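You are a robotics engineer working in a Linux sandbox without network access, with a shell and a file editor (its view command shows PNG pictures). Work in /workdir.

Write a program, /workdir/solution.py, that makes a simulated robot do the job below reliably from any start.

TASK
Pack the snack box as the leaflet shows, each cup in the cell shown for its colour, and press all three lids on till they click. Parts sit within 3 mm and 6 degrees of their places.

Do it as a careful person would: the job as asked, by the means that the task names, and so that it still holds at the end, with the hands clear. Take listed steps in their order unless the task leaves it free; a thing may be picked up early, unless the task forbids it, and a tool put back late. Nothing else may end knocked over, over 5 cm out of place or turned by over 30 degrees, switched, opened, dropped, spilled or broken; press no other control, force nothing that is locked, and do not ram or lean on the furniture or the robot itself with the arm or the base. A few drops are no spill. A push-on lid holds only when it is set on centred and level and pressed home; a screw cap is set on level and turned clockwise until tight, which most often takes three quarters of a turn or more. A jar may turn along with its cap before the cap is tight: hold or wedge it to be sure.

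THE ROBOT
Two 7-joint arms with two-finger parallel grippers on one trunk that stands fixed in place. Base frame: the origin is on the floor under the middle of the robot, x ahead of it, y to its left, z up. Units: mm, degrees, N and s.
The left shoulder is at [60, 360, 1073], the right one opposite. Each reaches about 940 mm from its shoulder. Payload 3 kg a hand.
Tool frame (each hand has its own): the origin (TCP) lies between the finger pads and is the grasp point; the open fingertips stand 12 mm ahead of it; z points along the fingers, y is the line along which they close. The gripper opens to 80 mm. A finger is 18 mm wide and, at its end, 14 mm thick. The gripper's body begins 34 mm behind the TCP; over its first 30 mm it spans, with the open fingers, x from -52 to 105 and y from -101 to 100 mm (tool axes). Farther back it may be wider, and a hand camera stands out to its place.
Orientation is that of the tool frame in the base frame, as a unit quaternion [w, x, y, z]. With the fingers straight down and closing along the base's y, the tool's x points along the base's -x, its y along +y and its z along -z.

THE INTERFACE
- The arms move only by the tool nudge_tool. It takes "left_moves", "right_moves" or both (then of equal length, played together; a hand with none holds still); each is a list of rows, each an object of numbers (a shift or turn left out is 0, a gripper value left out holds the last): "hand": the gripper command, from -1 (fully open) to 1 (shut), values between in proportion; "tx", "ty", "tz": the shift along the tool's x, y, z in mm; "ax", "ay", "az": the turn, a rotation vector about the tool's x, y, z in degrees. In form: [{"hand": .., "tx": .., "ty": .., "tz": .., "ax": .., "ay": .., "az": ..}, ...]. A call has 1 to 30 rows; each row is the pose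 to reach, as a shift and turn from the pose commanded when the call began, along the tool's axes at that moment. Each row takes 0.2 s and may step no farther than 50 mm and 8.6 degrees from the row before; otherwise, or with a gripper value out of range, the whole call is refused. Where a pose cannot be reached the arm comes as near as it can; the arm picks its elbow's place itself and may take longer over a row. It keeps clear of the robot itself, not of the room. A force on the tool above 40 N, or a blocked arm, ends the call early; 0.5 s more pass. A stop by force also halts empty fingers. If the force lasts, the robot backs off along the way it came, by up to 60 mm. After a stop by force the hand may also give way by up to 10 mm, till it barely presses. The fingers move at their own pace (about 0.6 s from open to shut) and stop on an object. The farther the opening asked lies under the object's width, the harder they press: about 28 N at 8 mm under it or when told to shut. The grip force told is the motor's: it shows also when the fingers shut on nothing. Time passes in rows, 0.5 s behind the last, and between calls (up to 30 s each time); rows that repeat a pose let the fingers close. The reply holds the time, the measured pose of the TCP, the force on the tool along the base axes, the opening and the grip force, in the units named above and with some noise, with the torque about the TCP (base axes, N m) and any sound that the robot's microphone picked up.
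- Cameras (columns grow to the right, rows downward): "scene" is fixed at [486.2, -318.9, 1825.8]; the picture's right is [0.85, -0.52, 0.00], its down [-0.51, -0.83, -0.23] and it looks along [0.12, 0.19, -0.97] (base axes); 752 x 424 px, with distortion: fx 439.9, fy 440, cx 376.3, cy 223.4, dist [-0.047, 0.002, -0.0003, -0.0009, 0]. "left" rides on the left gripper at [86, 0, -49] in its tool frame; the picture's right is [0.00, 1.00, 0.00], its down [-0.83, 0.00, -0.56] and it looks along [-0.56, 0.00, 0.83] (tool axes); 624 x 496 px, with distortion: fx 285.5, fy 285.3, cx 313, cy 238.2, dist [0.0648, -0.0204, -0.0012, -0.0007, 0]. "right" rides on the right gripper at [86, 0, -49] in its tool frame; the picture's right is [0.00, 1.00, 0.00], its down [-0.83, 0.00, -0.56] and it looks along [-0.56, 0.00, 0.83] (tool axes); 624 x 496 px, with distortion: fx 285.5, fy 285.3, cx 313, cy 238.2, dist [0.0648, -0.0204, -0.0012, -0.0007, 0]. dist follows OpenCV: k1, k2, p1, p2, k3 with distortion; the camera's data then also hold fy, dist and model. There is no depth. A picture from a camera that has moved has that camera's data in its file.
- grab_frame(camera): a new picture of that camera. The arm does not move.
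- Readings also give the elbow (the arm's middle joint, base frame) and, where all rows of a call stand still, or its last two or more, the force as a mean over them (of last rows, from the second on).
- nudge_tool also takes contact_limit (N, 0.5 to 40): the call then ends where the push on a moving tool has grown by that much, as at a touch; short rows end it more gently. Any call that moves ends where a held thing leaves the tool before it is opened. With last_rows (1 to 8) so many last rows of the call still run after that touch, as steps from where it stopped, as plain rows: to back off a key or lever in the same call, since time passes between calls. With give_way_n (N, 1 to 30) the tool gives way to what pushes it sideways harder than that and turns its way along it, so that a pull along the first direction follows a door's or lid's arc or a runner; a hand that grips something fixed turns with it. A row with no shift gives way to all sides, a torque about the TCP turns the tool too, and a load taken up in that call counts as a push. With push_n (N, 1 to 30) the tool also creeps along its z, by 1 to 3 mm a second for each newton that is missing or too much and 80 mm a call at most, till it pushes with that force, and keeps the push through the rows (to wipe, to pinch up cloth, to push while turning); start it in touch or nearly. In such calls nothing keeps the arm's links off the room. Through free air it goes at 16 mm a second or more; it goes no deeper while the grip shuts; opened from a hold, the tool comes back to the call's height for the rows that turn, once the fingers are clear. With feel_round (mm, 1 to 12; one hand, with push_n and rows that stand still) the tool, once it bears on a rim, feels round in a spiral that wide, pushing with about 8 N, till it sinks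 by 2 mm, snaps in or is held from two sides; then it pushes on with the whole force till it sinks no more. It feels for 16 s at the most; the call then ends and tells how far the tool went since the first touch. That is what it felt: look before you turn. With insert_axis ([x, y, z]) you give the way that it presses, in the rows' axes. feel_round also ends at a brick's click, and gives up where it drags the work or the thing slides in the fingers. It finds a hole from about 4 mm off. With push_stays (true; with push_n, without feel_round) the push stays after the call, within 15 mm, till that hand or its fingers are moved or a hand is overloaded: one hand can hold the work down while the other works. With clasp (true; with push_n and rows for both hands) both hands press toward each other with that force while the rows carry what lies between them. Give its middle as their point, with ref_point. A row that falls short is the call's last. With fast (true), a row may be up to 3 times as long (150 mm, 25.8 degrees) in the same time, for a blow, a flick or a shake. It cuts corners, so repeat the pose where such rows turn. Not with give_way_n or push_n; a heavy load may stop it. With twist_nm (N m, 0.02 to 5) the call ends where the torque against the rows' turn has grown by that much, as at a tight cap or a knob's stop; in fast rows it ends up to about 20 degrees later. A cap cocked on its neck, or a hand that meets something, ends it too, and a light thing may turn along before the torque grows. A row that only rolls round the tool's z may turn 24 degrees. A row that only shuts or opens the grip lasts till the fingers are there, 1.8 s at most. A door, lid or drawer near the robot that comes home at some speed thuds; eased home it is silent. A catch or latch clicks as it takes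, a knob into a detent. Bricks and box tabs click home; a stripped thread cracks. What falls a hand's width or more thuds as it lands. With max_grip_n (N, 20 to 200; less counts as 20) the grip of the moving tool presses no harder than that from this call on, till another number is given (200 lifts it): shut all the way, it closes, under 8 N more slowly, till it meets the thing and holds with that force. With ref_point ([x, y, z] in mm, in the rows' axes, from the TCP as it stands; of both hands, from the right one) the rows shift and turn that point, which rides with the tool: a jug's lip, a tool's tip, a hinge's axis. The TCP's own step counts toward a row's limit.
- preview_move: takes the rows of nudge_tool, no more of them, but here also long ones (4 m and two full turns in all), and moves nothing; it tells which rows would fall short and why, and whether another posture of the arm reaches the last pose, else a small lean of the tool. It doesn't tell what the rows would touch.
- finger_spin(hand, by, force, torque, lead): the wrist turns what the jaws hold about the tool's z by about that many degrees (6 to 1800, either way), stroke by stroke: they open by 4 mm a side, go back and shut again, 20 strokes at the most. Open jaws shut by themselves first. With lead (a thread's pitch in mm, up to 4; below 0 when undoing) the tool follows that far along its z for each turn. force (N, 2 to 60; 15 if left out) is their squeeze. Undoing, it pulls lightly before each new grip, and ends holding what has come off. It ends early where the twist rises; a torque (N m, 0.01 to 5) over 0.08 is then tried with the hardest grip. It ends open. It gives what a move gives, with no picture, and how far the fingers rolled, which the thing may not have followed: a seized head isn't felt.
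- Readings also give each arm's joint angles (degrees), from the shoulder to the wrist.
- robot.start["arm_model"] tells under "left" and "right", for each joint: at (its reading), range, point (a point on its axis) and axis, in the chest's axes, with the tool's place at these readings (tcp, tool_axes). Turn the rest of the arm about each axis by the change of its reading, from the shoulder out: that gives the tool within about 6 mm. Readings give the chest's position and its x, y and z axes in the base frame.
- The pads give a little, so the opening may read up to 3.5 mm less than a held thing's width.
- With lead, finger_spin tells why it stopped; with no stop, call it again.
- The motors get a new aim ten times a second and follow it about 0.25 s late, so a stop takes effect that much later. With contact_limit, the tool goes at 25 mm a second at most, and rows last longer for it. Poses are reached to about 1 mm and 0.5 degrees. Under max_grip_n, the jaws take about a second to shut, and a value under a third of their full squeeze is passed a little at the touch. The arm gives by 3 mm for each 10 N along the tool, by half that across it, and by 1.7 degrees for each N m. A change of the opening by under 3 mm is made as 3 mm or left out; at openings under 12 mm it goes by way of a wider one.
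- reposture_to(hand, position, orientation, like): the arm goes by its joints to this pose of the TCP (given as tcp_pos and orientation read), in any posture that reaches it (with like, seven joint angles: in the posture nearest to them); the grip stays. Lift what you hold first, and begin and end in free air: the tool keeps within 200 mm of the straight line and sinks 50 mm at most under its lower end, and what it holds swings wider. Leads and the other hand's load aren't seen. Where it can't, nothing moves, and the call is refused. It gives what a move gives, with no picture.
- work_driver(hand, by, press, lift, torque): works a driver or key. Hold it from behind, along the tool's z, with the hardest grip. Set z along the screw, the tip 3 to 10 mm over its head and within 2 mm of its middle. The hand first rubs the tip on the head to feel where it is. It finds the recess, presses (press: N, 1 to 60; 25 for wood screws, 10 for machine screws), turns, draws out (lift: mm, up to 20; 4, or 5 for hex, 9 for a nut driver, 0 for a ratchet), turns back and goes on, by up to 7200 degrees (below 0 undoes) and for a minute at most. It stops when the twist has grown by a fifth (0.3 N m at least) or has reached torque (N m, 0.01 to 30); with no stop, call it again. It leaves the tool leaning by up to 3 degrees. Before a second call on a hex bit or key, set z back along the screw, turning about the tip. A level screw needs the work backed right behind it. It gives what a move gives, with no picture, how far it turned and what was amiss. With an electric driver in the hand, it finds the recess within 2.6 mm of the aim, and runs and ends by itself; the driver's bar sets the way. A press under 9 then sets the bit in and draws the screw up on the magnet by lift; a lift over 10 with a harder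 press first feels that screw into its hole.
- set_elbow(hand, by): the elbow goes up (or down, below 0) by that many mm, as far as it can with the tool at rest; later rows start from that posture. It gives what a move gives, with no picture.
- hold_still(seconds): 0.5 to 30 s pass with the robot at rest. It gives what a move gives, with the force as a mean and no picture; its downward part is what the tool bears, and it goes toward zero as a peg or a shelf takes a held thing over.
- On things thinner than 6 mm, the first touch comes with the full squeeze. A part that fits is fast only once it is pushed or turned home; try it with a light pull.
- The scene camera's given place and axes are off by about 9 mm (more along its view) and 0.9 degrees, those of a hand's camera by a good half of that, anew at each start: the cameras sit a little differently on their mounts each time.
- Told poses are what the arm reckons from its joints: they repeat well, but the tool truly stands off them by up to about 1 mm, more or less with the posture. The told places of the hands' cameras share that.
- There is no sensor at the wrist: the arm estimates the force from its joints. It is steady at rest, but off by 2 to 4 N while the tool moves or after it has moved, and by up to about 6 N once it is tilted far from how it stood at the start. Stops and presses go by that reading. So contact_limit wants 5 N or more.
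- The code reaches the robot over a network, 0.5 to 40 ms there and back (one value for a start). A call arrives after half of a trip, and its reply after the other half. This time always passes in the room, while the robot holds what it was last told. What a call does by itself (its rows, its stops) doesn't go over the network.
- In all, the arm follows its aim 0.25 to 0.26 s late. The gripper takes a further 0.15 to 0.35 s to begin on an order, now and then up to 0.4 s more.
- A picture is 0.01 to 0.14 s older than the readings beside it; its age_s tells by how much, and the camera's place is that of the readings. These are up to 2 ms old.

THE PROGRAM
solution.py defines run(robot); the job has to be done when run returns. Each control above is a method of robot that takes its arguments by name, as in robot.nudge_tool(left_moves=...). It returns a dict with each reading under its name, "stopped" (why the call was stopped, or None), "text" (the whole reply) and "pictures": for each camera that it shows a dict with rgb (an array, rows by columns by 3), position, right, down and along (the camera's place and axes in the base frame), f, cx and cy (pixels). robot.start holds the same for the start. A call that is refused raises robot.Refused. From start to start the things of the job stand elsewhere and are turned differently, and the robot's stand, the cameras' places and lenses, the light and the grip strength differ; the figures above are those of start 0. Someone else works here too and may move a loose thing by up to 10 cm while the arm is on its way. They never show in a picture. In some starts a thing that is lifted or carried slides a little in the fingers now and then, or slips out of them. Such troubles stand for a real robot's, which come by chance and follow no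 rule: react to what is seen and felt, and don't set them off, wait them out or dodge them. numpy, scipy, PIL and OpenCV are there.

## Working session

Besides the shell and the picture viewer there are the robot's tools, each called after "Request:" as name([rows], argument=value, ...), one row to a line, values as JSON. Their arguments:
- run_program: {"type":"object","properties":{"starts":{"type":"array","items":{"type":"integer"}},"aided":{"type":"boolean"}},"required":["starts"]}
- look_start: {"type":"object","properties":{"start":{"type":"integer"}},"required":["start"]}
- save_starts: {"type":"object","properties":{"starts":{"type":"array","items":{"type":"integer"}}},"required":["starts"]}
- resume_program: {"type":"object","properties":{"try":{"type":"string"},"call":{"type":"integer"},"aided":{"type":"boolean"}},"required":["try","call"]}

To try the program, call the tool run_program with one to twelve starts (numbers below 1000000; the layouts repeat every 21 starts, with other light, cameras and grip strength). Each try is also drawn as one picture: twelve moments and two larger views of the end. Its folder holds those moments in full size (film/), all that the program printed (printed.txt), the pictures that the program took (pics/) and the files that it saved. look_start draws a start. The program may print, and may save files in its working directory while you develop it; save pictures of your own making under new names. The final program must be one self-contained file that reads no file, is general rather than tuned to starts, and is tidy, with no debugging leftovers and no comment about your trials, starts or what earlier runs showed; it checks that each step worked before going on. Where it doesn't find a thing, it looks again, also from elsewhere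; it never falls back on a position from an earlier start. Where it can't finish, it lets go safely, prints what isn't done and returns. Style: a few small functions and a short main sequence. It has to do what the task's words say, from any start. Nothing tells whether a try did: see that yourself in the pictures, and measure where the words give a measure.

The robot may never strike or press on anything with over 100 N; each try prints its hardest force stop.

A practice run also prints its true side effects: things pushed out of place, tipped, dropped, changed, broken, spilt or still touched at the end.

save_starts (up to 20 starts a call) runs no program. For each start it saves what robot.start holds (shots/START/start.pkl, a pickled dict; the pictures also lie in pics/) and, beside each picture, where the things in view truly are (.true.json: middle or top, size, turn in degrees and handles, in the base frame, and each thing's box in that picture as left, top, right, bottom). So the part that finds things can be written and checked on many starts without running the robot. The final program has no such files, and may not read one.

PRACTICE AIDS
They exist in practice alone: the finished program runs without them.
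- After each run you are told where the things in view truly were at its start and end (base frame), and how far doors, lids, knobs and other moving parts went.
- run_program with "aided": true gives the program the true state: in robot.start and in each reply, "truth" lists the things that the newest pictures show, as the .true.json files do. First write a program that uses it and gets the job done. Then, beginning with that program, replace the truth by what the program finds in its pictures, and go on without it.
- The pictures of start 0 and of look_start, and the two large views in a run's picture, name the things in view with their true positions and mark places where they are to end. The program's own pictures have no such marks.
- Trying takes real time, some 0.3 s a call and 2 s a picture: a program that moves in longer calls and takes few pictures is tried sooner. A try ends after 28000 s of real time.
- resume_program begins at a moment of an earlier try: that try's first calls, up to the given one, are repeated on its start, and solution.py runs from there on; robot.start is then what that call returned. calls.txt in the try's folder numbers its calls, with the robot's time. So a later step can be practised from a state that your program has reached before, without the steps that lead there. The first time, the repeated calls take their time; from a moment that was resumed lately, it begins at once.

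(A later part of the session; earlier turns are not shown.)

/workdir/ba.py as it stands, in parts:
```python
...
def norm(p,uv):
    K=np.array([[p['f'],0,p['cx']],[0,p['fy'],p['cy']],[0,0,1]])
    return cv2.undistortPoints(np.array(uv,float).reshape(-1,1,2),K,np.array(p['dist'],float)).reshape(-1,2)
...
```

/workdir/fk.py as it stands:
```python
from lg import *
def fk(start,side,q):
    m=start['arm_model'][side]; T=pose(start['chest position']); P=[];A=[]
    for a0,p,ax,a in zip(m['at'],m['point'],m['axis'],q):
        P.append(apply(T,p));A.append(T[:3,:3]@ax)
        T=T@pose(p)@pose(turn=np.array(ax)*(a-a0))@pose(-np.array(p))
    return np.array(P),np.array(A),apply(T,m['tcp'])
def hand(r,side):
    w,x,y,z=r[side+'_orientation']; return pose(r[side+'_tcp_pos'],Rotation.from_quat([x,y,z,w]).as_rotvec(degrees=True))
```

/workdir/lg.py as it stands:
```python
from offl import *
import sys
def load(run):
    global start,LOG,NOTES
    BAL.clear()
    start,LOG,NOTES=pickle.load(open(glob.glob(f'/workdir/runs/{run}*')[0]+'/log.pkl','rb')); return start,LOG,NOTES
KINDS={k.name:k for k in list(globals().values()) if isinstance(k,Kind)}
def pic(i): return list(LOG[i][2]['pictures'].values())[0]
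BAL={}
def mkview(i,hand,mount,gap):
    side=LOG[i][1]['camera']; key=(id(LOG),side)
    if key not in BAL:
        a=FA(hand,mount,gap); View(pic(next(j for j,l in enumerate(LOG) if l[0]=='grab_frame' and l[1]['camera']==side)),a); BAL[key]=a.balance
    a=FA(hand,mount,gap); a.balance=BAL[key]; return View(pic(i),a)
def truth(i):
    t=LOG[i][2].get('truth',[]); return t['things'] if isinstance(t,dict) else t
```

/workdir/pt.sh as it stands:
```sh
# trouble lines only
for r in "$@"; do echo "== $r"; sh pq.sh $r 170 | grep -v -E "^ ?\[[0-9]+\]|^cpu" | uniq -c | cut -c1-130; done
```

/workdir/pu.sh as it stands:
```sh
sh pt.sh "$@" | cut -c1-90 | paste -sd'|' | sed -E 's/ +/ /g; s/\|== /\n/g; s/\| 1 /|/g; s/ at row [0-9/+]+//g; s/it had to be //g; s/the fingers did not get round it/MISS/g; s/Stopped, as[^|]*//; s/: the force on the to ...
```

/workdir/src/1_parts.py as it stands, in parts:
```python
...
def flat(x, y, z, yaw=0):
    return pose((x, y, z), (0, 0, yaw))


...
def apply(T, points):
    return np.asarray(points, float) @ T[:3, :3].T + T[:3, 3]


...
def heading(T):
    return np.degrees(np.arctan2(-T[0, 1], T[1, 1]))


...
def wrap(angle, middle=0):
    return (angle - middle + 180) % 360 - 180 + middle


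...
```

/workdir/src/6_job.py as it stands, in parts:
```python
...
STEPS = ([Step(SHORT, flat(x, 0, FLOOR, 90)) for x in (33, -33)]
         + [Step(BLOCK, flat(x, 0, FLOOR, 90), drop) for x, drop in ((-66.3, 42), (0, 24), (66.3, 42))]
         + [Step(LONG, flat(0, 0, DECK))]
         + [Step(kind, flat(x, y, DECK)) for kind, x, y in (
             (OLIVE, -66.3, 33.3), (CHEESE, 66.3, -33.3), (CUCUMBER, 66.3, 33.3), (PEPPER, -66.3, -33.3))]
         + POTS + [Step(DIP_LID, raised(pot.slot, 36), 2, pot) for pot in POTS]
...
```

View /workdir/tmp/leaf.jpg

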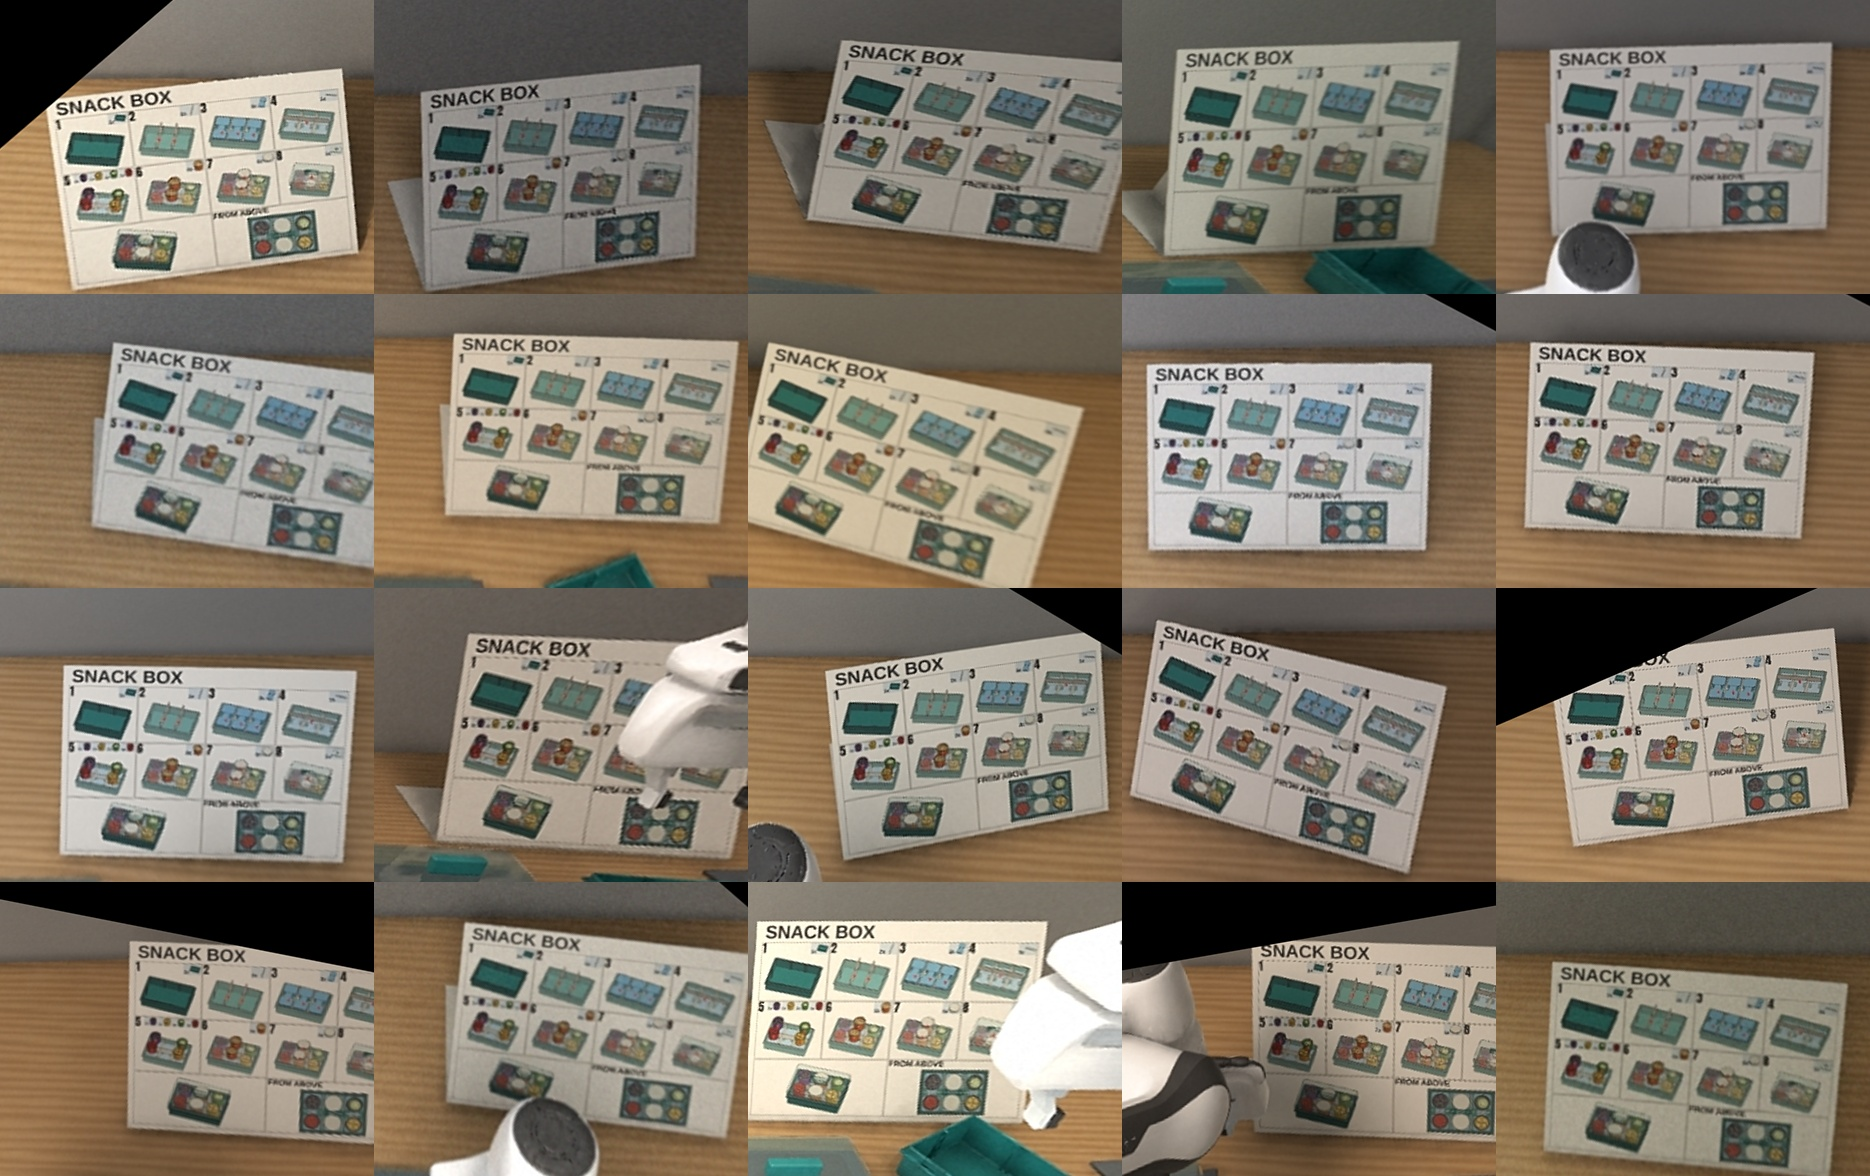

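Request:
run_program(starts=[46,47,48,49,50,51,52,53,54,55,56,57], aided=true)

```text
start 46: the program ran to its end; ended at 750 s after 457 calls; force stops 0; side effects: none; picture: runs/024_start46/film.png
truly, at the start (base frame, mm): snack box middle [639.0, 77.0, 767.0], turned -72.0 degrees; cooling block middle [522.0, 455.0, 758.0], turned -87.0 degrees; cooling block middle [553.0, 358.0, 758.0], turned -92.0 degrees; cooling block middle [550.0, 270.0, 758.0], turned -92.0 degrees; short divider middle [545.0, -147.0, 772.0], turned 1.0 degrees; short divider middle [545.0, -187.0, 772.0], turned 1.0 degrees; long divider middle [584.0, -107.0, 762.0], turned 1.0 degrees; pepper cup middle [594.0, -332.0, 770.0], turned -89.0 degrees; cucumber cup middle [659.0, -171.0, 770.0], turned -179.0 degrees; cheese cup middle [592.0, -249.0, 770.0], turned -89.0 degrees; olive cup middle [510.0, -333.0, 770.0], turned -89.0 degrees; hummus pot middle [676.0, -247.0, 770.0], turned -89.0 degrees; hummus pot middle [684.0, -348.0, 770.0], turned 55.0 degrees; dip lid middle [760.0, -226.0, 754.0], turned 53.0 degrees; dip lid middle [765.0, -329.0, 754.0], turned -89.0 degrees; snack box lid middle [725.0, 352.0, 778.0], turned -92.0 degrees
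truly, at the end (base frame, mm): snack box middle [640.0, 81.0, 767.0], turned -72.0 degrees; cooling block middle [661.0, 18.0, 754.0], turned -72.0 degrees; cooling block middle [639.0, 81.0, 754.0], turned -72.0 degrees; cooling block middle [619.0, 144.0, 754.0], turned -71.0 degrees; short divider middle [650.0, 49.0, 768.0], turned 18.0 degrees; short divider middle [630.0, 112.0, 768.0], turned 18.0 degrees; long divider middle [640.0, 81.0, 778.0], turned 108.0 degrees; pepper cup middle [588.0, 135.0, 786.0], turned -79.0 degrees; cucumber cup middle [693.0, 29.0, 786.0], turned -175.0 degrees; cheese cup middle [631.0, 8.0, 786.0], turned -86.0 degrees; olive cup middle [651.0, 155.0, 786.0], turned -111.0 degrees; hummus pot middle [671.0, 92.0, 786.0], turned -86.0 degrees; hummus pot middle [609.0, 70.0, 786.0], turned 69.0 degrees; dip lid middle [671.0, 92.0, 805.0], turned 51.0 degrees; dip lid middle [609.0, 70.0, 805.0], turned -76.0 degrees; snack box lid middle [640.0, 81.0, 815.0], turned -71.0 degrees

start 47: the program ran to its end; ended at 799 s after 467 calls; force stops 0; side effects: none; picture: runs/024_start47/film.png
truly, at the start (base frame, mm): snack box middle [722.0, 107.0, 767.0], turned 178.0 degrees; cooling block middle [674.0, 461.0, 758.0], turned -97.0 degrees; cooling block middle [663.0, 374.0, 758.0], turned -97.0 degrees; cooling block middle [652.0, 286.0, 758.0], turned -97.0 degrees; short divider middle [653.0, -162.0, 772.0], turned 0.0 degrees; short divider middle [653.0, -202.0, 772.0], turned 0.0 degrees; long divider middle [693.0, -122.0, 762.0], turned 0.0 degrees; pepper cup middle [700.0, -347.0, 770.0], turned -90.0 degrees; cucumber cup middle [585.0, -253.0, 770.0], turned -140.0 degrees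; cheese cup middle [780.0, -269.0, 770.0], turned 31.0 degrees; olive cup middle [616.0, -347.0, 770.0], turned -90.0 degrees; hummus pot middle [778.0, -174.0, 770.0], turned -68.0 degrees; hummus pot middle [784.0, -347.0, 770.0], turned -90.0 degrees; dip lid middle [876.0, -37.0, 746.0], turned 110.0 degrees; dip lid middle [871.0, -346.0, 754.0], turned -90.0 degrees; snack box lid middle [834.0, 353.0, 778.0], turned -97.0 degrees
truly, at the end (base frame, mm): snack box middle [667.0, 4.0, 767.0], turned 178.0 degrees; cooling block middle [734.0, 2.0, 754.0], turned 178.0 degrees; cooling block middle [666.0, 5.0, 754.0], turned 178.0 degrees; cooling block middle [599.0, 8.0, 754.0], turned 178.0 degrees; short divider middle [700.0, 4.0, 768.0], turned 88.0 degrees; short divider middle [634.0, 6.0, 768.0], turned 88.0 degrees; long divider middle [667.0, 4.0, 778.0], turned -3.0 degrees; pepper cup middle [599.0, -26.0, 786.0], turned -97.0 degrees; cucumber cup middle [735.0, 34.0, 786.0], turned -157.0 degrees; cheese cup middle [732.0, -32.0, 786.0], turned 23.0 degrees; olive cup middle [602.0, 40.0, 786.0], turned -97.0 degrees; hummus pot middle [665.0, -29.0, 786.0], turned -97.0 degrees; dip lid middle [668.0, 38.0, 806.0], turned -137.0 degrees; dip lid middle [666.0, -29.0, 806.0], turned -176.0 degrees; snack box lid middle [667.0, 4.0, 815.0], turned -2.0 degrees; snack box lid board middle [754.0, 363.0, 744.0], turned -97.0 degrees

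start 48: the program ran to its end; ended at 867 s after 517 calls; force stops 0; side effects: none; picture: runs/024_start48/film.png
truly, at the start (base frame, mm): snack box middle [805.0, -49.0, 767.0], turned 17.0 degrees; cooling block middle [645.0, 348.0, 758.0], turned 80.0 degrees; cooling block middle [653.0, 255.0, 758.0], turned -90.0 degrees; cooling block middle [665.0, 151.0, 758.0], turned -59.0 degrees; short divider middle [657.0, -247.0, 772.0], turned -1.0 degrees; short divider middle [656.0, -287.0, 772.0], turned -1.0 degrees; long divider middle [698.0, -207.0, 762.0], turned -1.0 degrees; pepper cup middle [699.0, -433.0, 770.0], turned -91.0 degrees; cucumber cup middle [596.0, -351.0, 770.0], turned 79.0 degrees; cheese cup middle [791.0, -269.0, 770.0], turned 143.0 degrees; olive cup middle [615.0, -431.0, 770.0], turned -91.0 degrees; hummus pot middle [785.0, -351.0, 770.0], turned -91.0 degrees; hummus pot middle [705.0, -354.0, 770.0], turned -115.0 degrees; dip lid middle [871.0, -414.0, 754.0], turned 101.0 degrees; dip lid middle [785.0, -428.0, 754.0], turned -169.0 degrees; snack box lid middle [825.0, 255.0, 778.0], turned -90.0 degrees
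truly, at the end (base frame, mm): snack box middle [665.0, 1.0, 767.0], turned 16.0 degrees; cooling block middle [601.0, -17.0, 754.0], turned 16.0 degrees; cooling block middle [665.0, 1.0, 754.0], turned -164.0 degrees; cooling block middle [728.0, 20.0, 754.0], turned 16.0 degrees; short divider middle [634.0, -8.0, 768.0], turned 106.0 degrees; short divider middle [697.0, 11.0, 768.0], turned 106.0 degrees; long divider middle [666.0, 2.0, 778.0], turned 16.0 degrees; pepper cup middle [721.0, 52.0, 786.0], turned -66.0 degrees; cucumber cup middle [611.0, -48.0, 786.0], turned 91.0 degrees; cheese cup middle [592.0, 14.0, 786.0], turned 155.0 degrees; olive cup middle [737.0, -12.0, 786.0], turned -69.0 degrees; hummus pot middle [655.0, 32.0, 786.0], turned -80.0 degrees; hummus pot middle [674.0, -31.0, 786.0], turned -101.0 degrees; dip lid middle [655.0, 32.0, 805.0], turned 31.0 degrees; dip lid middle [674.0, -32.0, 806.0], turned -149.0 degrees; snack box lid middle [665.0, 1.0, 815.0], turned 16.0 degrees

start 49: the program ran to its end; ended at 812 s after 482 calls; force stops 0; side effects: none; picture: runs/024_start49/film.png
truly, at the start (base frame, mm): snack box middle [732.0, -69.0, 767.0], turned -166.0 degrees; cooling block middle [644.0, 336.0, 758.0], turned -87.0 degrees; cooling block middle [608.0, 254.0, 758.0], turned -86.0 degrees; cooling block middle [667.0, 125.0, 758.0], turned -178.0 degrees; short divider middle [660.0, -245.0, 772.0], turned 0.0 degrees; short divider middle [660.0, -285.0, 772.0], turned 0.0 degrees; long divider middle [700.0, -205.0, 762.0], turned 0.0 degrees; pepper cup middle [706.0, -430.0, 770.0], turned -90.0 degrees; cucumber cup middle [622.0, -347.0, 770.0], turned -90.0 degrees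; cheese cup middle [706.0, -347.0, 770.0], turned -90.0 degrees; olive cup middle [595.0, -433.0, 770.0], turned -34.0 degrees; hummus pot middle [802.0, -324.0, 770.0], turned -165.0 degrees; hummus pot middle [821.0, -438.0, 770.0], turned -159.0 degrees; dip lid middle [937.0, -333.0, 751.0], turned 120.0 degrees; dip lid middle [926.0, -434.0, 752.0], turned 176.0 degrees; snack box lid middle [821.0, 258.0, 778.0], turned -87.0 degrees
truly, at the end (base frame, mm): snack box middle [664.0, -20.0, 767.0], turned -166.0 degrees; cooling block middle [599.0, -36.0, 754.0], turned -166.0 degrees; cooling block middle [664.0, -19.0, 754.0], turned -166.0 degrees; cooling block middle [727.0, -2.0, 754.0], turned -166.0 degrees; short divider middle [632.0, -28.0, 768.0], turned 104.0 degrees; short divider middle [696.0, -12.0, 768.0], turned 104.0 degrees; long divider middle [664.0, -20.0, 778.0], turned 14.0 degrees; pepper cup middle [720.0, 28.0, 786.0], turned -70.0 degrees; cucumber cup middle [608.0, -68.0, 786.0], turned -80.0 degrees; cheese cup middle [592.0, -4.0, 786.0], turned -80.0 degrees; olive cup middle [736.0, -36.0, 786.0], turned -15.0 degrees; hummus pot middle [672.0, -52.0, 786.0], turned -156.0 degrees; hummus pot middle [656.0, 12.0, 786.0], turned -140.0 degrees; dip lid middle [672.0, -52.0, 806.0], turned -89.0 degrees; dip lid middle [656.0, 12.0, 805.0], turned -35.0 degrees; snack box lid middle [664.0, -20.0, 814.0], turned 14.0 degrees

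start 50: the program ran to its end; ended at 835 s after 494 calls; force stops 0; side effects: none; picture: runs/024_start50/film.png
truly, at the start (base frame, mm): snack box middle [716.0, 8.0, 767.0], turned 6.0 degrees; cooling block middle [585.0, 388.0, 758.0], turned -114.0 degrees; cooling block middle [601.0, 292.0, 758.0], turned -90.0 degrees; cooling block middle [585.0, 173.0, 758.0], turned 45.0 degrees; short divider middle [610.0, -195.0, 772.0], turned 0.0 degrees; short divider middle [610.0, -235.0, 772.0], turned 0.0 degrees; long divider middle [650.0, -155.0, 762.0], turned 0.0 degrees; pepper cup middle [629.0, -395.0, 770.0], turned 118.0 degrees; cucumber cup middle [522.0, -300.0, 767.0], turned -6.0 degrees; cheese cup middle [656.0, -297.0, 770.0], turned -90.0 degrees; olive cup middle [770.0, -208.0, 770.0], turned -130.0 degrees; hummus pot middle [740.0, -297.0, 770.0], turned -90.0 degrees; hummus pot middle [740.0, -380.0, 770.0], turned -90.0 degrees; dip lid middle [862.0, -303.0, 754.0], turned -179.0 degrees; dip lid middle [828.0, -380.0, 754.0], turned -90.0 degrees; snack box lid middle [773.0, 292.0, 778.0], turned -90.0 degrees
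truly, at the end (base frame, mm): snack box middle [660.0, 6.0, 767.0], turned 6.0 degrees; cooling block middle [594.0, 1.0, 754.0], turned -174.0 degrees; cooling block middle [660.0, 8.0, 754.0], turned -174.0 degrees; cooling block middle [725.0, 14.0, 754.0], turned 6.0 degrees; short divider middle [628.0, 3.0, 768.0], turned 96.0 degrees; short divider middle [693.0, 10.0, 768.0], turned 96.0 degrees; long divider middle [661.0, 6.0, 778.0], turned 6.0 degrees; pepper cup middle [723.0, 46.0, 786.0], turned 129.0 degrees; cucumber cup middle [598.0, -34.0, 786.0], turned 45.0 degrees; cheese cup middle [592.0, 33.0, 786.0], turned -89.0 degrees; olive cup middle [730.0, -21.0, 786.0], turned -140.0 degrees; hummus pot middle [663.0, -27.0, 786.0], turned -89.0 degrees; hummus pot middle [657.0, 39.0, 786.0], turned -78.0 degrees; dip lid middle [663.0, -27.0, 805.0], turned 51.0 degrees; dip lid middle [657.0, 39.0, 806.0], turned -78.0 degrees; snack box lid middle [661.0, 6.0, 815.0], turned 6.0 degrees

start 51: the program ran to its end; ended at 857 s after 513 calls; force stops 0; side effects: none; picture: runs/024_start51/film.png
truly, at the start (base frame, mm): snack box middle [677.0, -29.0, 767.0], turned -56.0 degrees; cooling block middle [508.0, 372.0, 758.0], turned -23.0 degrees; cooling block middle [553.0, 255.0, 758.0], turned -90.0 degrees; cooling block middle [496.0, 137.0, 758.0], turned -11.0 degrees; short divider middle [560.0, -245.0, 772.0], turned 0.0 degrees; short divider middle [560.0, -285.0, 772.0], turned 0.0 degrees; long divider middle [600.0, -205.0, 762.0], turned 0.0 degrees; pepper cup middle [643.0, -444.0, 770.0], turned 138.0 degrees; cucumber cup middle [522.0, -347.0, 770.0], turned -90.0 degrees; cheese cup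 middle [666.0, -362.0, 770.0], turned -179.0 degrees; olive cup middle [501.0, -450.0, 770.0], turned -47.0 degrees; hummus pot middle [702.0, -260.0, 770.0], turned -19.0 degrees; hummus pot middle [746.0, -426.0, 770.0], turned 90.0 degrees; dip lid middle [814.0, -344.0, 754.0], turned -98.0 degrees; dip lid middle [824.0, -453.0, 751.0], turned -30.0 degrees; snack box lid middle [725.0, 255.0, 778.0], turned -90.0 degrees
truly, at the end (base frame, mm): snack box middle [642.0, -42.0, 767.0], turned -56.0 degrees; cooling block middle [680.0, -96.0, 754.0], turned -56.0 degrees; cooling block middle [642.0, -42.0, 754.0], turned -56.0 degrees; cooling block middle [606.0, 15.0, 754.0], turned 124.0 degrees; short divider middle [661.0, -68.0, 768.0], turned 34.0 degrees; short divider middle [624.0, -14.0, 768.0], turned 34.0 degrees; long divider middle [643.0, -41.0, 778.0], turned -56.0 degrees; pepper cup middle [578.0, -6.0, 786.0], turned 177.0 degrees; cucumber cup middle [707.0, -79.0, 786.0], turned -177.0 degrees; cheese cup middle [652.0, -114.0, 786.0], turned 130.0 degrees; olive cup middle [633.0, 32.0, 786.0], turned -18.0 degrees; hummus pot middle [671.0, -23.0, 786.0], turned -80.0 degrees; hummus pot middle [614.0, -60.0, 786.0], turned 39.0 degrees; dip lid middle [671.0, -24.0, 806.0], turned -160.0 degrees; dip lid middle [614.0, -60.0, 806.0], turned -40.0 degrees; snack box lid middle [642.0, -42.0, 815.0], turned -56.0 degrees

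start 52: the program ran to its end; ended at 770 s after 466 calls; force stops 0; side effects: none; picture: runs/024_start52/film.png
truly, at the start (base frame, mm): snack box middle [674.0, 60.0, 767.0], turned -96.0 degrees; cooling block middle [569.0, 422.0, 758.0], turned -89.0 degrees; cooling block middle [570.0, 334.0, 758.0], turned -89.0 degrees; cooling block middle [571.0, 246.0, 758.0], turned -89.0 degrees; short divider middle [557.0, -165.0, 772.0], turned 2.0 degrees; short divider middle [558.0, -205.0, 772.0], turned 2.0 degrees; long divider middle [595.0, -123.0, 762.0], turned 2.0 degrees; pepper cup middle [592.0, -351.0, 770.0], turned 11.0 degrees; cucumber cup middle [523.0, -268.0, 770.0], turned -88.0 degrees; cheese cup middle [607.0, -265.0, 770.0], turned -88.0 degrees; olive cup middle [480.0, -351.0, 768.0], turned 57.0 degrees; hummus pot middle [702.0, -273.0, 770.0], turned -179.0 degrees; hummus pot middle [694.0, -345.0, 770.0], turned -88.0 degrees; dip lid middle [778.0, -259.0, 754.0], turned -88.0 degrees; dip lid middle [781.0, -342.0, 754.0], turned -88.0 degrees; snack box lid middle [742.0, 336.0, 778.0], turned -89.0 degrees
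truly, at the end (base frame, mm): snack box middle [644.0, 38.0, 767.0], turned -95.0 degrees; cooling block middle [637.0, -29.0, 754.0], turned -95.0 degrees; cooling block middle [645.0, 38.0, 754.0], turned -95.0 degrees; cooling block middle [650.0, 104.0, 754.0], turned -95.0 degrees; short divider middle [641.0, 4.0, 768.0], turned -5.0 degrees; short divider middle [647.0, 71.0, 768.0], turned -5.0 degrees; long divider middle [644.0, 38.0, 778.0], turned 85.0 degrees; pepper cup middle [617.0, 107.0, 786.0], turned 2.0 degrees; cucumber cup middle [672.0, -31.0, 786.0], turned -98.0 degrees; cheese cup middle [605.0, -26.0, 786.0], turned -98.0 degrees; olive cup middle [685.0, 101.0, 786.0], turned 5.0 degrees; hummus pot middle [678.0, 35.0, 786.0], turned 155.0 degrees; hummus pot middle [612.0, 41.0, 786.0], turned -98.0 degrees; dip lid middle [678.0, 35.0, 805.0], turned -98.0 degrees; dip lid middle [612.0, 41.0, 805.0], turned -98.0 degrees; snack box lid middle [645.0, 37.0, 815.0], turned -96.0 degrees

start 53: the program ran to its end; ended at 795 s after 477 calls; force stops 0; side effects: none; picture: runs/024_start53/film.png
truly, at the start (base frame, mm): snack box middle [702.0, 63.0, 767.0], turned 82.0 degrees; cooling block middle [630.0, 432.0, 758.0], turned -95.0 degrees; cooling block middle [623.0, 344.0, 758.0], turned -95.0 degrees; cooling block middle [616.0, 256.0, 758.0], turned -95.0 degrees; short divider middle [617.0, -150.0, 772.0], turned 1.0 degrees; short divider middle [618.0, -190.0, 772.0], turned 1.0 degrees; long divider middle [656.0, -109.0, 762.0], turned 1.0 degrees; pepper cup middle [668.0, -333.0, 770.0], turned -89.0 degrees; cucumber cup middle [582.0, -252.0, 770.0], turned -89.0 degrees; cheese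 cup middle [666.0, -250.0, 770.0], turned -89.0 degrees; olive cup middle [584.0, -335.0, 770.0], turned -89.0 degrees; hummus pot middle [750.0, -248.0, 770.0], turned -89.0 degrees; hummus pot middle [752.0, -331.0, 770.0], turned -89.0 degrees; dip lid middle [832.0, -232.0, 754.0], turned 61.0 degrees; dip lid middle [875.0, -337.0, 752.0], turned 4.0 degrees; snack box lid middle [795.0, 330.0, 778.0], turned -95.0 degrees
truly, at the end (base frame, mm): snack box middle [637.0, 40.0, 767.0], turned 82.0 degrees; cooling block middle [628.0, -25.0, 754.0], turned -98.0 degrees; cooling block middle [637.0, 41.0, 754.0], turned -98.0 degrees; cooling block middle [647.0, 107.0, 754.0], turned -98.0 degrees; short divider middle [633.0, 8.0, 768.0], turned -8.0 degrees; short divider middle [642.0, 73.0, 768.0], turned -8.0 degrees; long divider middle [637.0, 41.0, 778.0], turned 82.0 degrees; pepper cup middle [615.0, 110.0, 786.0], turned -102.0 degrees; cucumber cup middle [661.0, -31.0, 786.0], turned -112.0 degrees; cheese cup middle [595.0, -20.0, 786.0], turned -112.0 degrees; olive cup middle [680.0, 101.0, 786.0], turned -112.0 degrees; hummus pot middle [671.0, 34.0, 786.0], turned -102.0 degrees; hummus pot middle [604.0, 44.0, 786.0], turned -102.0 degrees; dip lid middle [671.0, 34.0, 805.0], turned 47.0 degrees; dip lid middle [604.0, 44.0, 805.0], turned -120.0 degrees; snack box lid middle [638.0, 40.0, 815.0], turned -99.0 degrees

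start 54: the program ran to its end; ended at 679 s after 416 calls; force stops 0; side effects: none; picture: runs/024_start54/film.png
truly, at the start (base frame, mm): snack box middle [518.0, 10.0, 767.0], turned 111.0 degrees; cooling block middle [421.0, 396.0, 758.0], turned -90.0 degrees; cooling block middle [421.0, 308.0, 758.0], turned -90.0 degrees; cooling block middle [421.0, 220.0, 758.0], turned -90.0 degrees; short divider middle [410.0, -195.0, 772.0], turned 0.0 degrees; short divider middle [410.0, -235.0, 772.0], turned 0.0 degrees; long divider middle [450.0, -155.0, 762.0], turned 0.0 degrees; pepper cup middle [461.0, -399.0, 770.0], turned -55.0 degrees; cucumber cup middle [364.0, -288.0, 770.0], turned -85.0 degrees; cheese cup middle [528.0, -213.0, 770.0], turned -70.0 degrees; olive cup middle [357.0, -395.0, 770.0], turned -28.0 degrees; hummus pot middle [527.0, -307.0, 770.0], turned 167.0 degrees; hummus pot middle [540.0, -380.0, 770.0], turned -90.0 degrees; dip lid middle [663.0, -297.0, 754.0], turned -12.0 degrees; dip lid middle [646.0, -398.0, 753.0], turned -101.0 degrees; snack box lid middle [593.0, 307.0, 778.0], turned -90.0 degrees
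truly, at the end (base frame, mm): snack box middle [524.0, 13.0, 767.0], turned 111.0 degrees; cooling block middle [547.0, -49.0, 754.0], turned -69.0 degrees; cooling block middle [523.0, 13.0, 754.0], turned -70.0 degrees; cooling block middle [500.0, 75.0, 754.0], turned -69.0 degrees; short divider middle [535.0, -18.0, 768.0], turned 21.0 degrees; short divider middle [512.0, 44.0, 768.0], turned 21.0 degrees; long divider middle [524.0, 13.0, 778.0], turned 111.0 degrees; pepper cup middle [469.0, 63.0, 786.0], turned -29.0 degrees; cucumber cup middle [578.0, -38.0, 786.0], turned -70.0 degrees; cheese cup middle [516.0, -60.0, 786.0], turned -75.0 degrees; olive cup middle [531.0, 87.0, 786.0], turned 38.0 degrees; hummus pot middle [555.0, 26.0, 786.0], turned -107.0 degrees; hummus pot middle [492.0, 2.0, 786.0], turned -75.0 degrees; dip lid middle [556.0, 25.0, 806.0], turned 3.0 degrees; dip lid middle [492.0, 2.0, 805.0], turned -74.0 degrees; snack box lid middle [524.0, 13.0, 815.0], turned -69.0 degrees

start 55: the program ran to its end; ended at 787 s after 459 calls; force stops 0; side effects: none; picture: runs/024_start55/film.png
truly, at the start (base frame, mm): snack box middle [719.0, -66.0, 767.0], turned -12.0 degrees; cooling block middle [657.0, 335.0, 758.0], turned -89.0 degrees; cooling block middle [659.0, 247.0, 758.0], turned -89.0 degrees; cooling block middle [661.0, 159.0, 758.0], turned -89.0 degrees; short divider middle [643.0, -265.0, 772.0], turned 2.0 degrees; short divider middle [644.0, -305.0, 772.0], turned 2.0 degrees; long divider middle [681.0, -224.0, 762.0], turned 2.0 degrees; pepper cup middle [784.0, -280.0, 770.0], turned -73.0 degrees; cucumber cup middle [607.0, -368.0, 770.0], turned -88.0 degrees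; cheese cup middle [706.0, -366.0, 770.0], turned -88.0 degrees; olive cup middle [610.0, -451.0, 770.0], turned -88.0 degrees; hummus pot middle [694.0, -449.0, 770.0], turned 104.0 degrees; hummus pot middle [778.0, -446.0, 770.0], turned -88.0 degrees; dip lid middle [901.0, -339.0, 754.0], turned -178.0 degrees; dip lid middle [853.0, -469.0, 754.0], turned 16.0 degrees; snack box lid middle [831.0, 251.0, 778.0], turned -89.0 degrees
truly, at the end (base frame, mm): snack box middle [669.0, 1.0, 767.0], turned -12.0 degrees; cooling block middle [734.0, -13.0, 754.0], turned 168.0 degrees; cooling block middle [669.0, 2.0, 754.0], turned 168.0 degrees; cooling block middle [604.0, 15.0, 754.0], turned 168.0 degrees; short divider middle [701.0, -6.0, 768.0], turned 78.0 degrees; short divider middle [637.0, 8.0, 768.0], turned 78.0 degrees; long divider middle [669.0, 1.0, 778.0], turned -12.0 degrees; pepper cup middle [598.0, -16.0, 786.0], turned -90.0 degrees; cucumber cup middle [740.0, 20.0, 786.0], turned -95.0 degrees; cheese cup middle [727.0, -46.0, 786.0], turned -96.0 degrees; olive cup middle [611.0, 48.0, 786.0], turned -95.0 degrees; hummus pot middle [662.0, -31.0, 786.0], turned -96.0 degrees; dip lid middle [675.0, 34.0, 805.0], turned -36.0 degrees; dip lid middle [662.0, -31.0, 805.0], turned -71.0 degrees; snack box lid middle [669.0, 1.0, 815.0], turned -12.0 degrees; snack box cup board middle [735.0, -342.0, 749.0], turned -88.0 degrees

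start 56: the program ran to its end; ended at 719 s after 435 calls; force stops 0; side effects: none; picture: runs/024_start56/film.png
truly, at the start (base frame, mm): snack box middle [672.0, 53.0, 767.0], turned -72.0 degrees; cooling block middle [624.0, 447.0, 758.0], turned -96.0 degrees; cooling block middle [612.0, 370.0, 758.0], turned -99.0 degrees; cooling block middle [599.0, 283.0, 758.0], turned -99.0 degrees; short divider middle [612.0, -151.0, 772.0], turned -2.0 degrees; short divider middle [611.0, -191.0, 772.0], turned -2.0 degrees; long divider middle [654.0, -113.0, 762.0], turned -2.0 degrees; pepper cup middle [741.0, -177.0, 770.0], turned 38.0 degrees; cucumber cup middle [571.0, -252.0, 770.0], turned -92.0 degrees; cheese cup middle [655.0, -255.0, 770.0], turned -92.0 degrees; olive cup middle [582.0, -354.0, 770.0], turned -108.0 degrees; hummus pot middle [739.0, -258.0, 770.0], turned -92.0 degrees; hummus pot middle [689.0, -338.0, 770.0], turned 180.0 degrees; dip lid middle [826.0, -260.0, 754.0], turned -92.0 degrees; dip lid middle [836.0, -347.0, 754.0], turned -118.0 degrees; snack box lid middle [782.0, 345.0, 778.0], turned -99.0 degrees
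truly, at the end (base frame, mm): snack box middle [664.0, 37.0, 767.0], turned -72.0 degrees; cooling block middle [683.0, -27.0, 754.0], turned -72.0 degrees; cooling block middle [662.0, 37.0, 754.0], turned -72.0 degrees; cooling block middle [642.0, 99.0, 754.0], turned -72.0 degrees; short divider middle [673.0, 6.0, 768.0], turned 18.0 degrees; short divider middle [653.0, 69.0, 768.0], turned 18.0 degrees; long divider middle [663.0, 37.0, 778.0], turned 108.0 degrees; pepper cup middle [612.0, 89.0, 786.0], turned 40.0 degrees; cucumber cup middle [716.0, -16.0, 786.0], turned -99.0 degrees; cheese cup middle [652.0, -36.0, 786.0], turned -88.0 degrees; olive cup middle [676.0, 110.0, 786.0], turned -95.0 degrees; hummus pot middle [694.0, 47.0, 786.0], turned -79.0 degrees; hummus pot middle [633.0, 27.0, 786.0], turned -167.0 degrees; dip lid middle [695.0, 47.0, 806.0], turned -79.0 degrees; dip lid middle [633.0, 27.0, 806.0], turned -105.0 degrees; snack box lid middle [664.0, 37.0, 815.0], turned -72.0 degrees

start 57: the program ran to its end; ended at 875 s after 520 calls; force stops 0; side effects: none; picture: runs/024_start57/film.png
truly, at the start (base frame, mm): snack box middle [681.0, 78.0, 767.0], turned -153.0 degrees; cooling block middle [535.0, 450.0, 758.0], turned 50.0 degrees; cooling block middle [563.0, 344.0, 758.0], turned -86.0 degrees; cooling block middle [569.0, 256.0, 758.0], turned -86.0 degrees; short divider middle [560.0, -145.0, 772.0], turned 0.0 degrees; short divider middle [560.0, -185.0, 772.0], turned 0.0 degrees; long divider middle [600.0, -105.0, 762.0], turned 0.0 degrees; pepper cup middle [606.0, -330.0, 770.0], turned -90.0 degrees; cucumber cup middle [689.0, -162.0, 770.0], turned 27.0 degrees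; cheese cup middle [606.0, -247.0, 770.0], turned -90.0 degrees; olive cup middle [522.0, -330.0, 770.0], turned -90.0 degrees; hummus pot middle [496.0, -239.0, 770.0], turned -81.0 degrees; hummus pot middle [681.0, -319.0, 770.0], turned 88.0 degrees; dip lid middle [796.0, -224.0, 754.0], turned -124.0 degrees; dip lid middle [771.0, -344.0, 754.0], turned -117.0 degrees; snack box lid middle [734.0, 356.0, 778.0], turned -86.0 degrees
truly, at the end (base frame, mm): snack box middle [627.0, 61.0, 767.0], turned -153.0 degrees; cooling block middle [568.0, 31.0, 754.0], turned 27.0 degrees; cooling block middle [628.0, 62.0, 754.0], turned -153.0 degrees; cooling block middle [686.0, 91.0, 754.0], turned -153.0 degrees; short divider middle [598.0, 46.0, 768.0], turned 117.0 degrees; short divider middle [657.0, 76.0, 768.0], turned 117.0 degrees; long divider middle [627.0, 61.0, 778.0], turned 27.0 degrees; pepper cup middle [672.0, 121.0, 786.0], turned -68.0 degrees; cucumber cup middle [584.0, 2.0, 786.0], turned 40.0 degrees; cheese cup middle [553.0, 61.0, 786.0], turned -78.0 degrees; olive cup middle [701.0, 62.0, 786.0], turned -49.0 degrees; hummus pot middle [641.0, 32.0, 786.0], turned -29.0 degrees; hummus pot middle [612.0, 91.0, 786.0], turned 111.0 degrees; dip lid middle [641.0, 32.0, 805.0], turned -112.0 degrees; dip lid middle [612.0, 91.0, 805.0], turned -94.0 degrees; snack box lid middle [627.0, 61.0, 815.0], turned 27.0 degrees
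```

```bash
cd /workdir; sh pu.sh $(ls runs | grep -E "^02[34]"); cat > chk.py <<'E'
# end errors of each part in the box's frame, from the last truth in an aided log
from fk import *
for run in sys.argv[1:]:
    start,LOG,NOTES=load(run); last={}
    ts=[]
    for n,kw,r in LOG[-40:]:
        t=r.get('truth',[]); t=t['things'] if isinstance(t,dict) else t
        if len(t)>=len(ts)-1 and t: ts=t
    box=[t for t in ts if t['name']=='snack box'][0]; est=[x[2] for x in NOTES if x[1]=='box'][-1]
    yaw=box['yaw']+180*(abs(wrap(box['yaw']-heading(est)))>90); B=flat(*box['centre'][:2],740,yaw); out=[]
    for s in STEPS:
        c=[apply(inv(B),t['centre']) for t in ts if t['name'].endswith(s.kind.name)]
        if c: out.append('%s %.1f'%(s.kind.name[:3],min(norm(p[:2]-s.slot[:2,3]) for p in c)))
    print(run,' '.join(out))
E
python3 chk.py $(ls runs | grep -E "^02[34]")
```

```text
== 023_start44|short: it slipped out of the right hand
023_start45
024_start46
024_start47|short: it is no longer where it was
024_start48|olive cup: it slipped out of the right hand|pepper cup: it slipped out of the right hand|hummus pot: it slipped out of the right hand
024_start49|block: it is no longer where it was
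024_start50|box lid: it is no longer where it was
024_start51|cucumber cup: the fingers missed it|dip lid: it slipped out of the right hand|box lid: it is no longer where it was|box lid: it slipped out of the left hand
024_start52|hummus pot: it is no longer where it was|box lid: it is no longer where it was
024_start53|block: it slipped out of the left hand|box lid: it is no longer where it was
024_start54
024_start55
024_start56
024_start57|block: it is no longer where it was
023_start44 sho 0.3 sho 0.3 coo 0.3 coo 2.0 coo 1.2 lon 1.0 oli 0.6 che 1.1 cuc 1.1 pep 1.2 hum 0.6 hum 1.2 dip 0.6 dip 1.2 box 0.0
023_start45 sho 1.0 sho 0.8 coo 0.4 coo 1.0 coo 1.3 lon 0.0 oli 0.4 che 1.1 cuc 0.6 pep 1.1 hum 1.4 hum 0.3 dip 1.4 dip 0.3 box 1.0
024_start46 sho 0.6 sho 0.4 coo 0.5 coo 1.0 coo 0.5 lon 0.0 oli 0.7 che 2.2 cuc 1.1 pep 1.2 hum 1.0 hum 1.0 dip 1.0 dip 1.0 box 0.0
024_start47 sho 1.2 sho 0.8 coo 2.4 coo 1.4 coo 0.8 lon 0.0 oli 0.4 che 0.4 cuc 1.1 pep 1.1 hum 0.3 hum 0.9 dip 0.7 dip 0.3 box 0.0
024_start48 sho 0.7 sho 0.9 coo 1.0 coo 0.0 coo 0.4 lon 1.4 oli 1.2 che 0.7 cuc 1.4 pep 1.6 hum 0.2 hum 1.3 dip 1.0 dip 1.3 box 0.0
024_start49 sho 0.0 sho 0.0 coo 2.4 coo 1.0 coo 0.7 lon 0.0 oli 0.5 che 0.5 cuc 0.4 pep 0.4 hum 0.3 hum 0.3 dip 0.3 dip 0.3 box 0.0
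024_start50 sho 0.9 sho 0.6 coo 1.4 coo 2.0 coo 1.9 lon 1.0 oli 1.0 che 1.6 cuc 0.5 pep 0.5 hum 0.5 hum 0.5 dip 0.5 dip 0.5 box 1.0
024_start51 sho 1.5 sho 0.8 coo 2.3 coo 0.0 coo 1.3 lon 1.4 oli 0.6 che 1.7 cuc 0.7 pep 0.8 hum 1.4 hum 0.7 dip 1.5 dip 0.7 box 0.0
024_start52 sho 1.1 sho 0.2 coo 0.2 coo 1.0 coo 1.5 lon 0.0 oli 2.1 che 0.9 cuc 0.6 pep 0.4 hum 0.8 hum 1.2 dip 0.8 dip 1.2 box 1.4
024_start53 sho 0.9 sho 0.5 coo 1.6 coo 1.0 coo 0.7 lon 1.0 oli 0.8 che 1.0 cuc 0.8 pep 1.8 hum 1.7 hum 0.6 dip 1.7 dip 0.6 box 1.0
024_start54 sho 0.8 sho 0.3 coo 0.3 coo 1.0 coo 0.8 lon 0.0 oli 0.4 che 1.1 cuc 1.3 pep 0.2 hum 1.1 hum 1.3 dip 0.9 dip 1.3 box 0.0
024_start55 sho 0.3 sho 0.3 coo 0.3 coo 1.0 coo 0.3 lon 0.0 oli 0.6 che 0.6 cuc 0.8 pep 1.9 hum 1.0 hum 0.6 dip 1.0 dip 0.6 box 0.0
024_start56 sho 1.3 sho 1.0 coo 1.8 coo 2.0 coo 1.8 lon 1.0 oli 0.9 che 0.9 cuc 0.3 pep 0.8 hum 1.7 hum 0.7 dip 0.7 dip 0.7 box 0.0
024_start57 sho 0.4 sho 0.6 coo 0.1 coo 1.4 coo 0.1 lon 0.0 oli 0.6 che 0.5 cuc 1.2 pep 1.1 hum 1.3 hum 0.3 dip 1.3 dip 0.3 box 0.0
```

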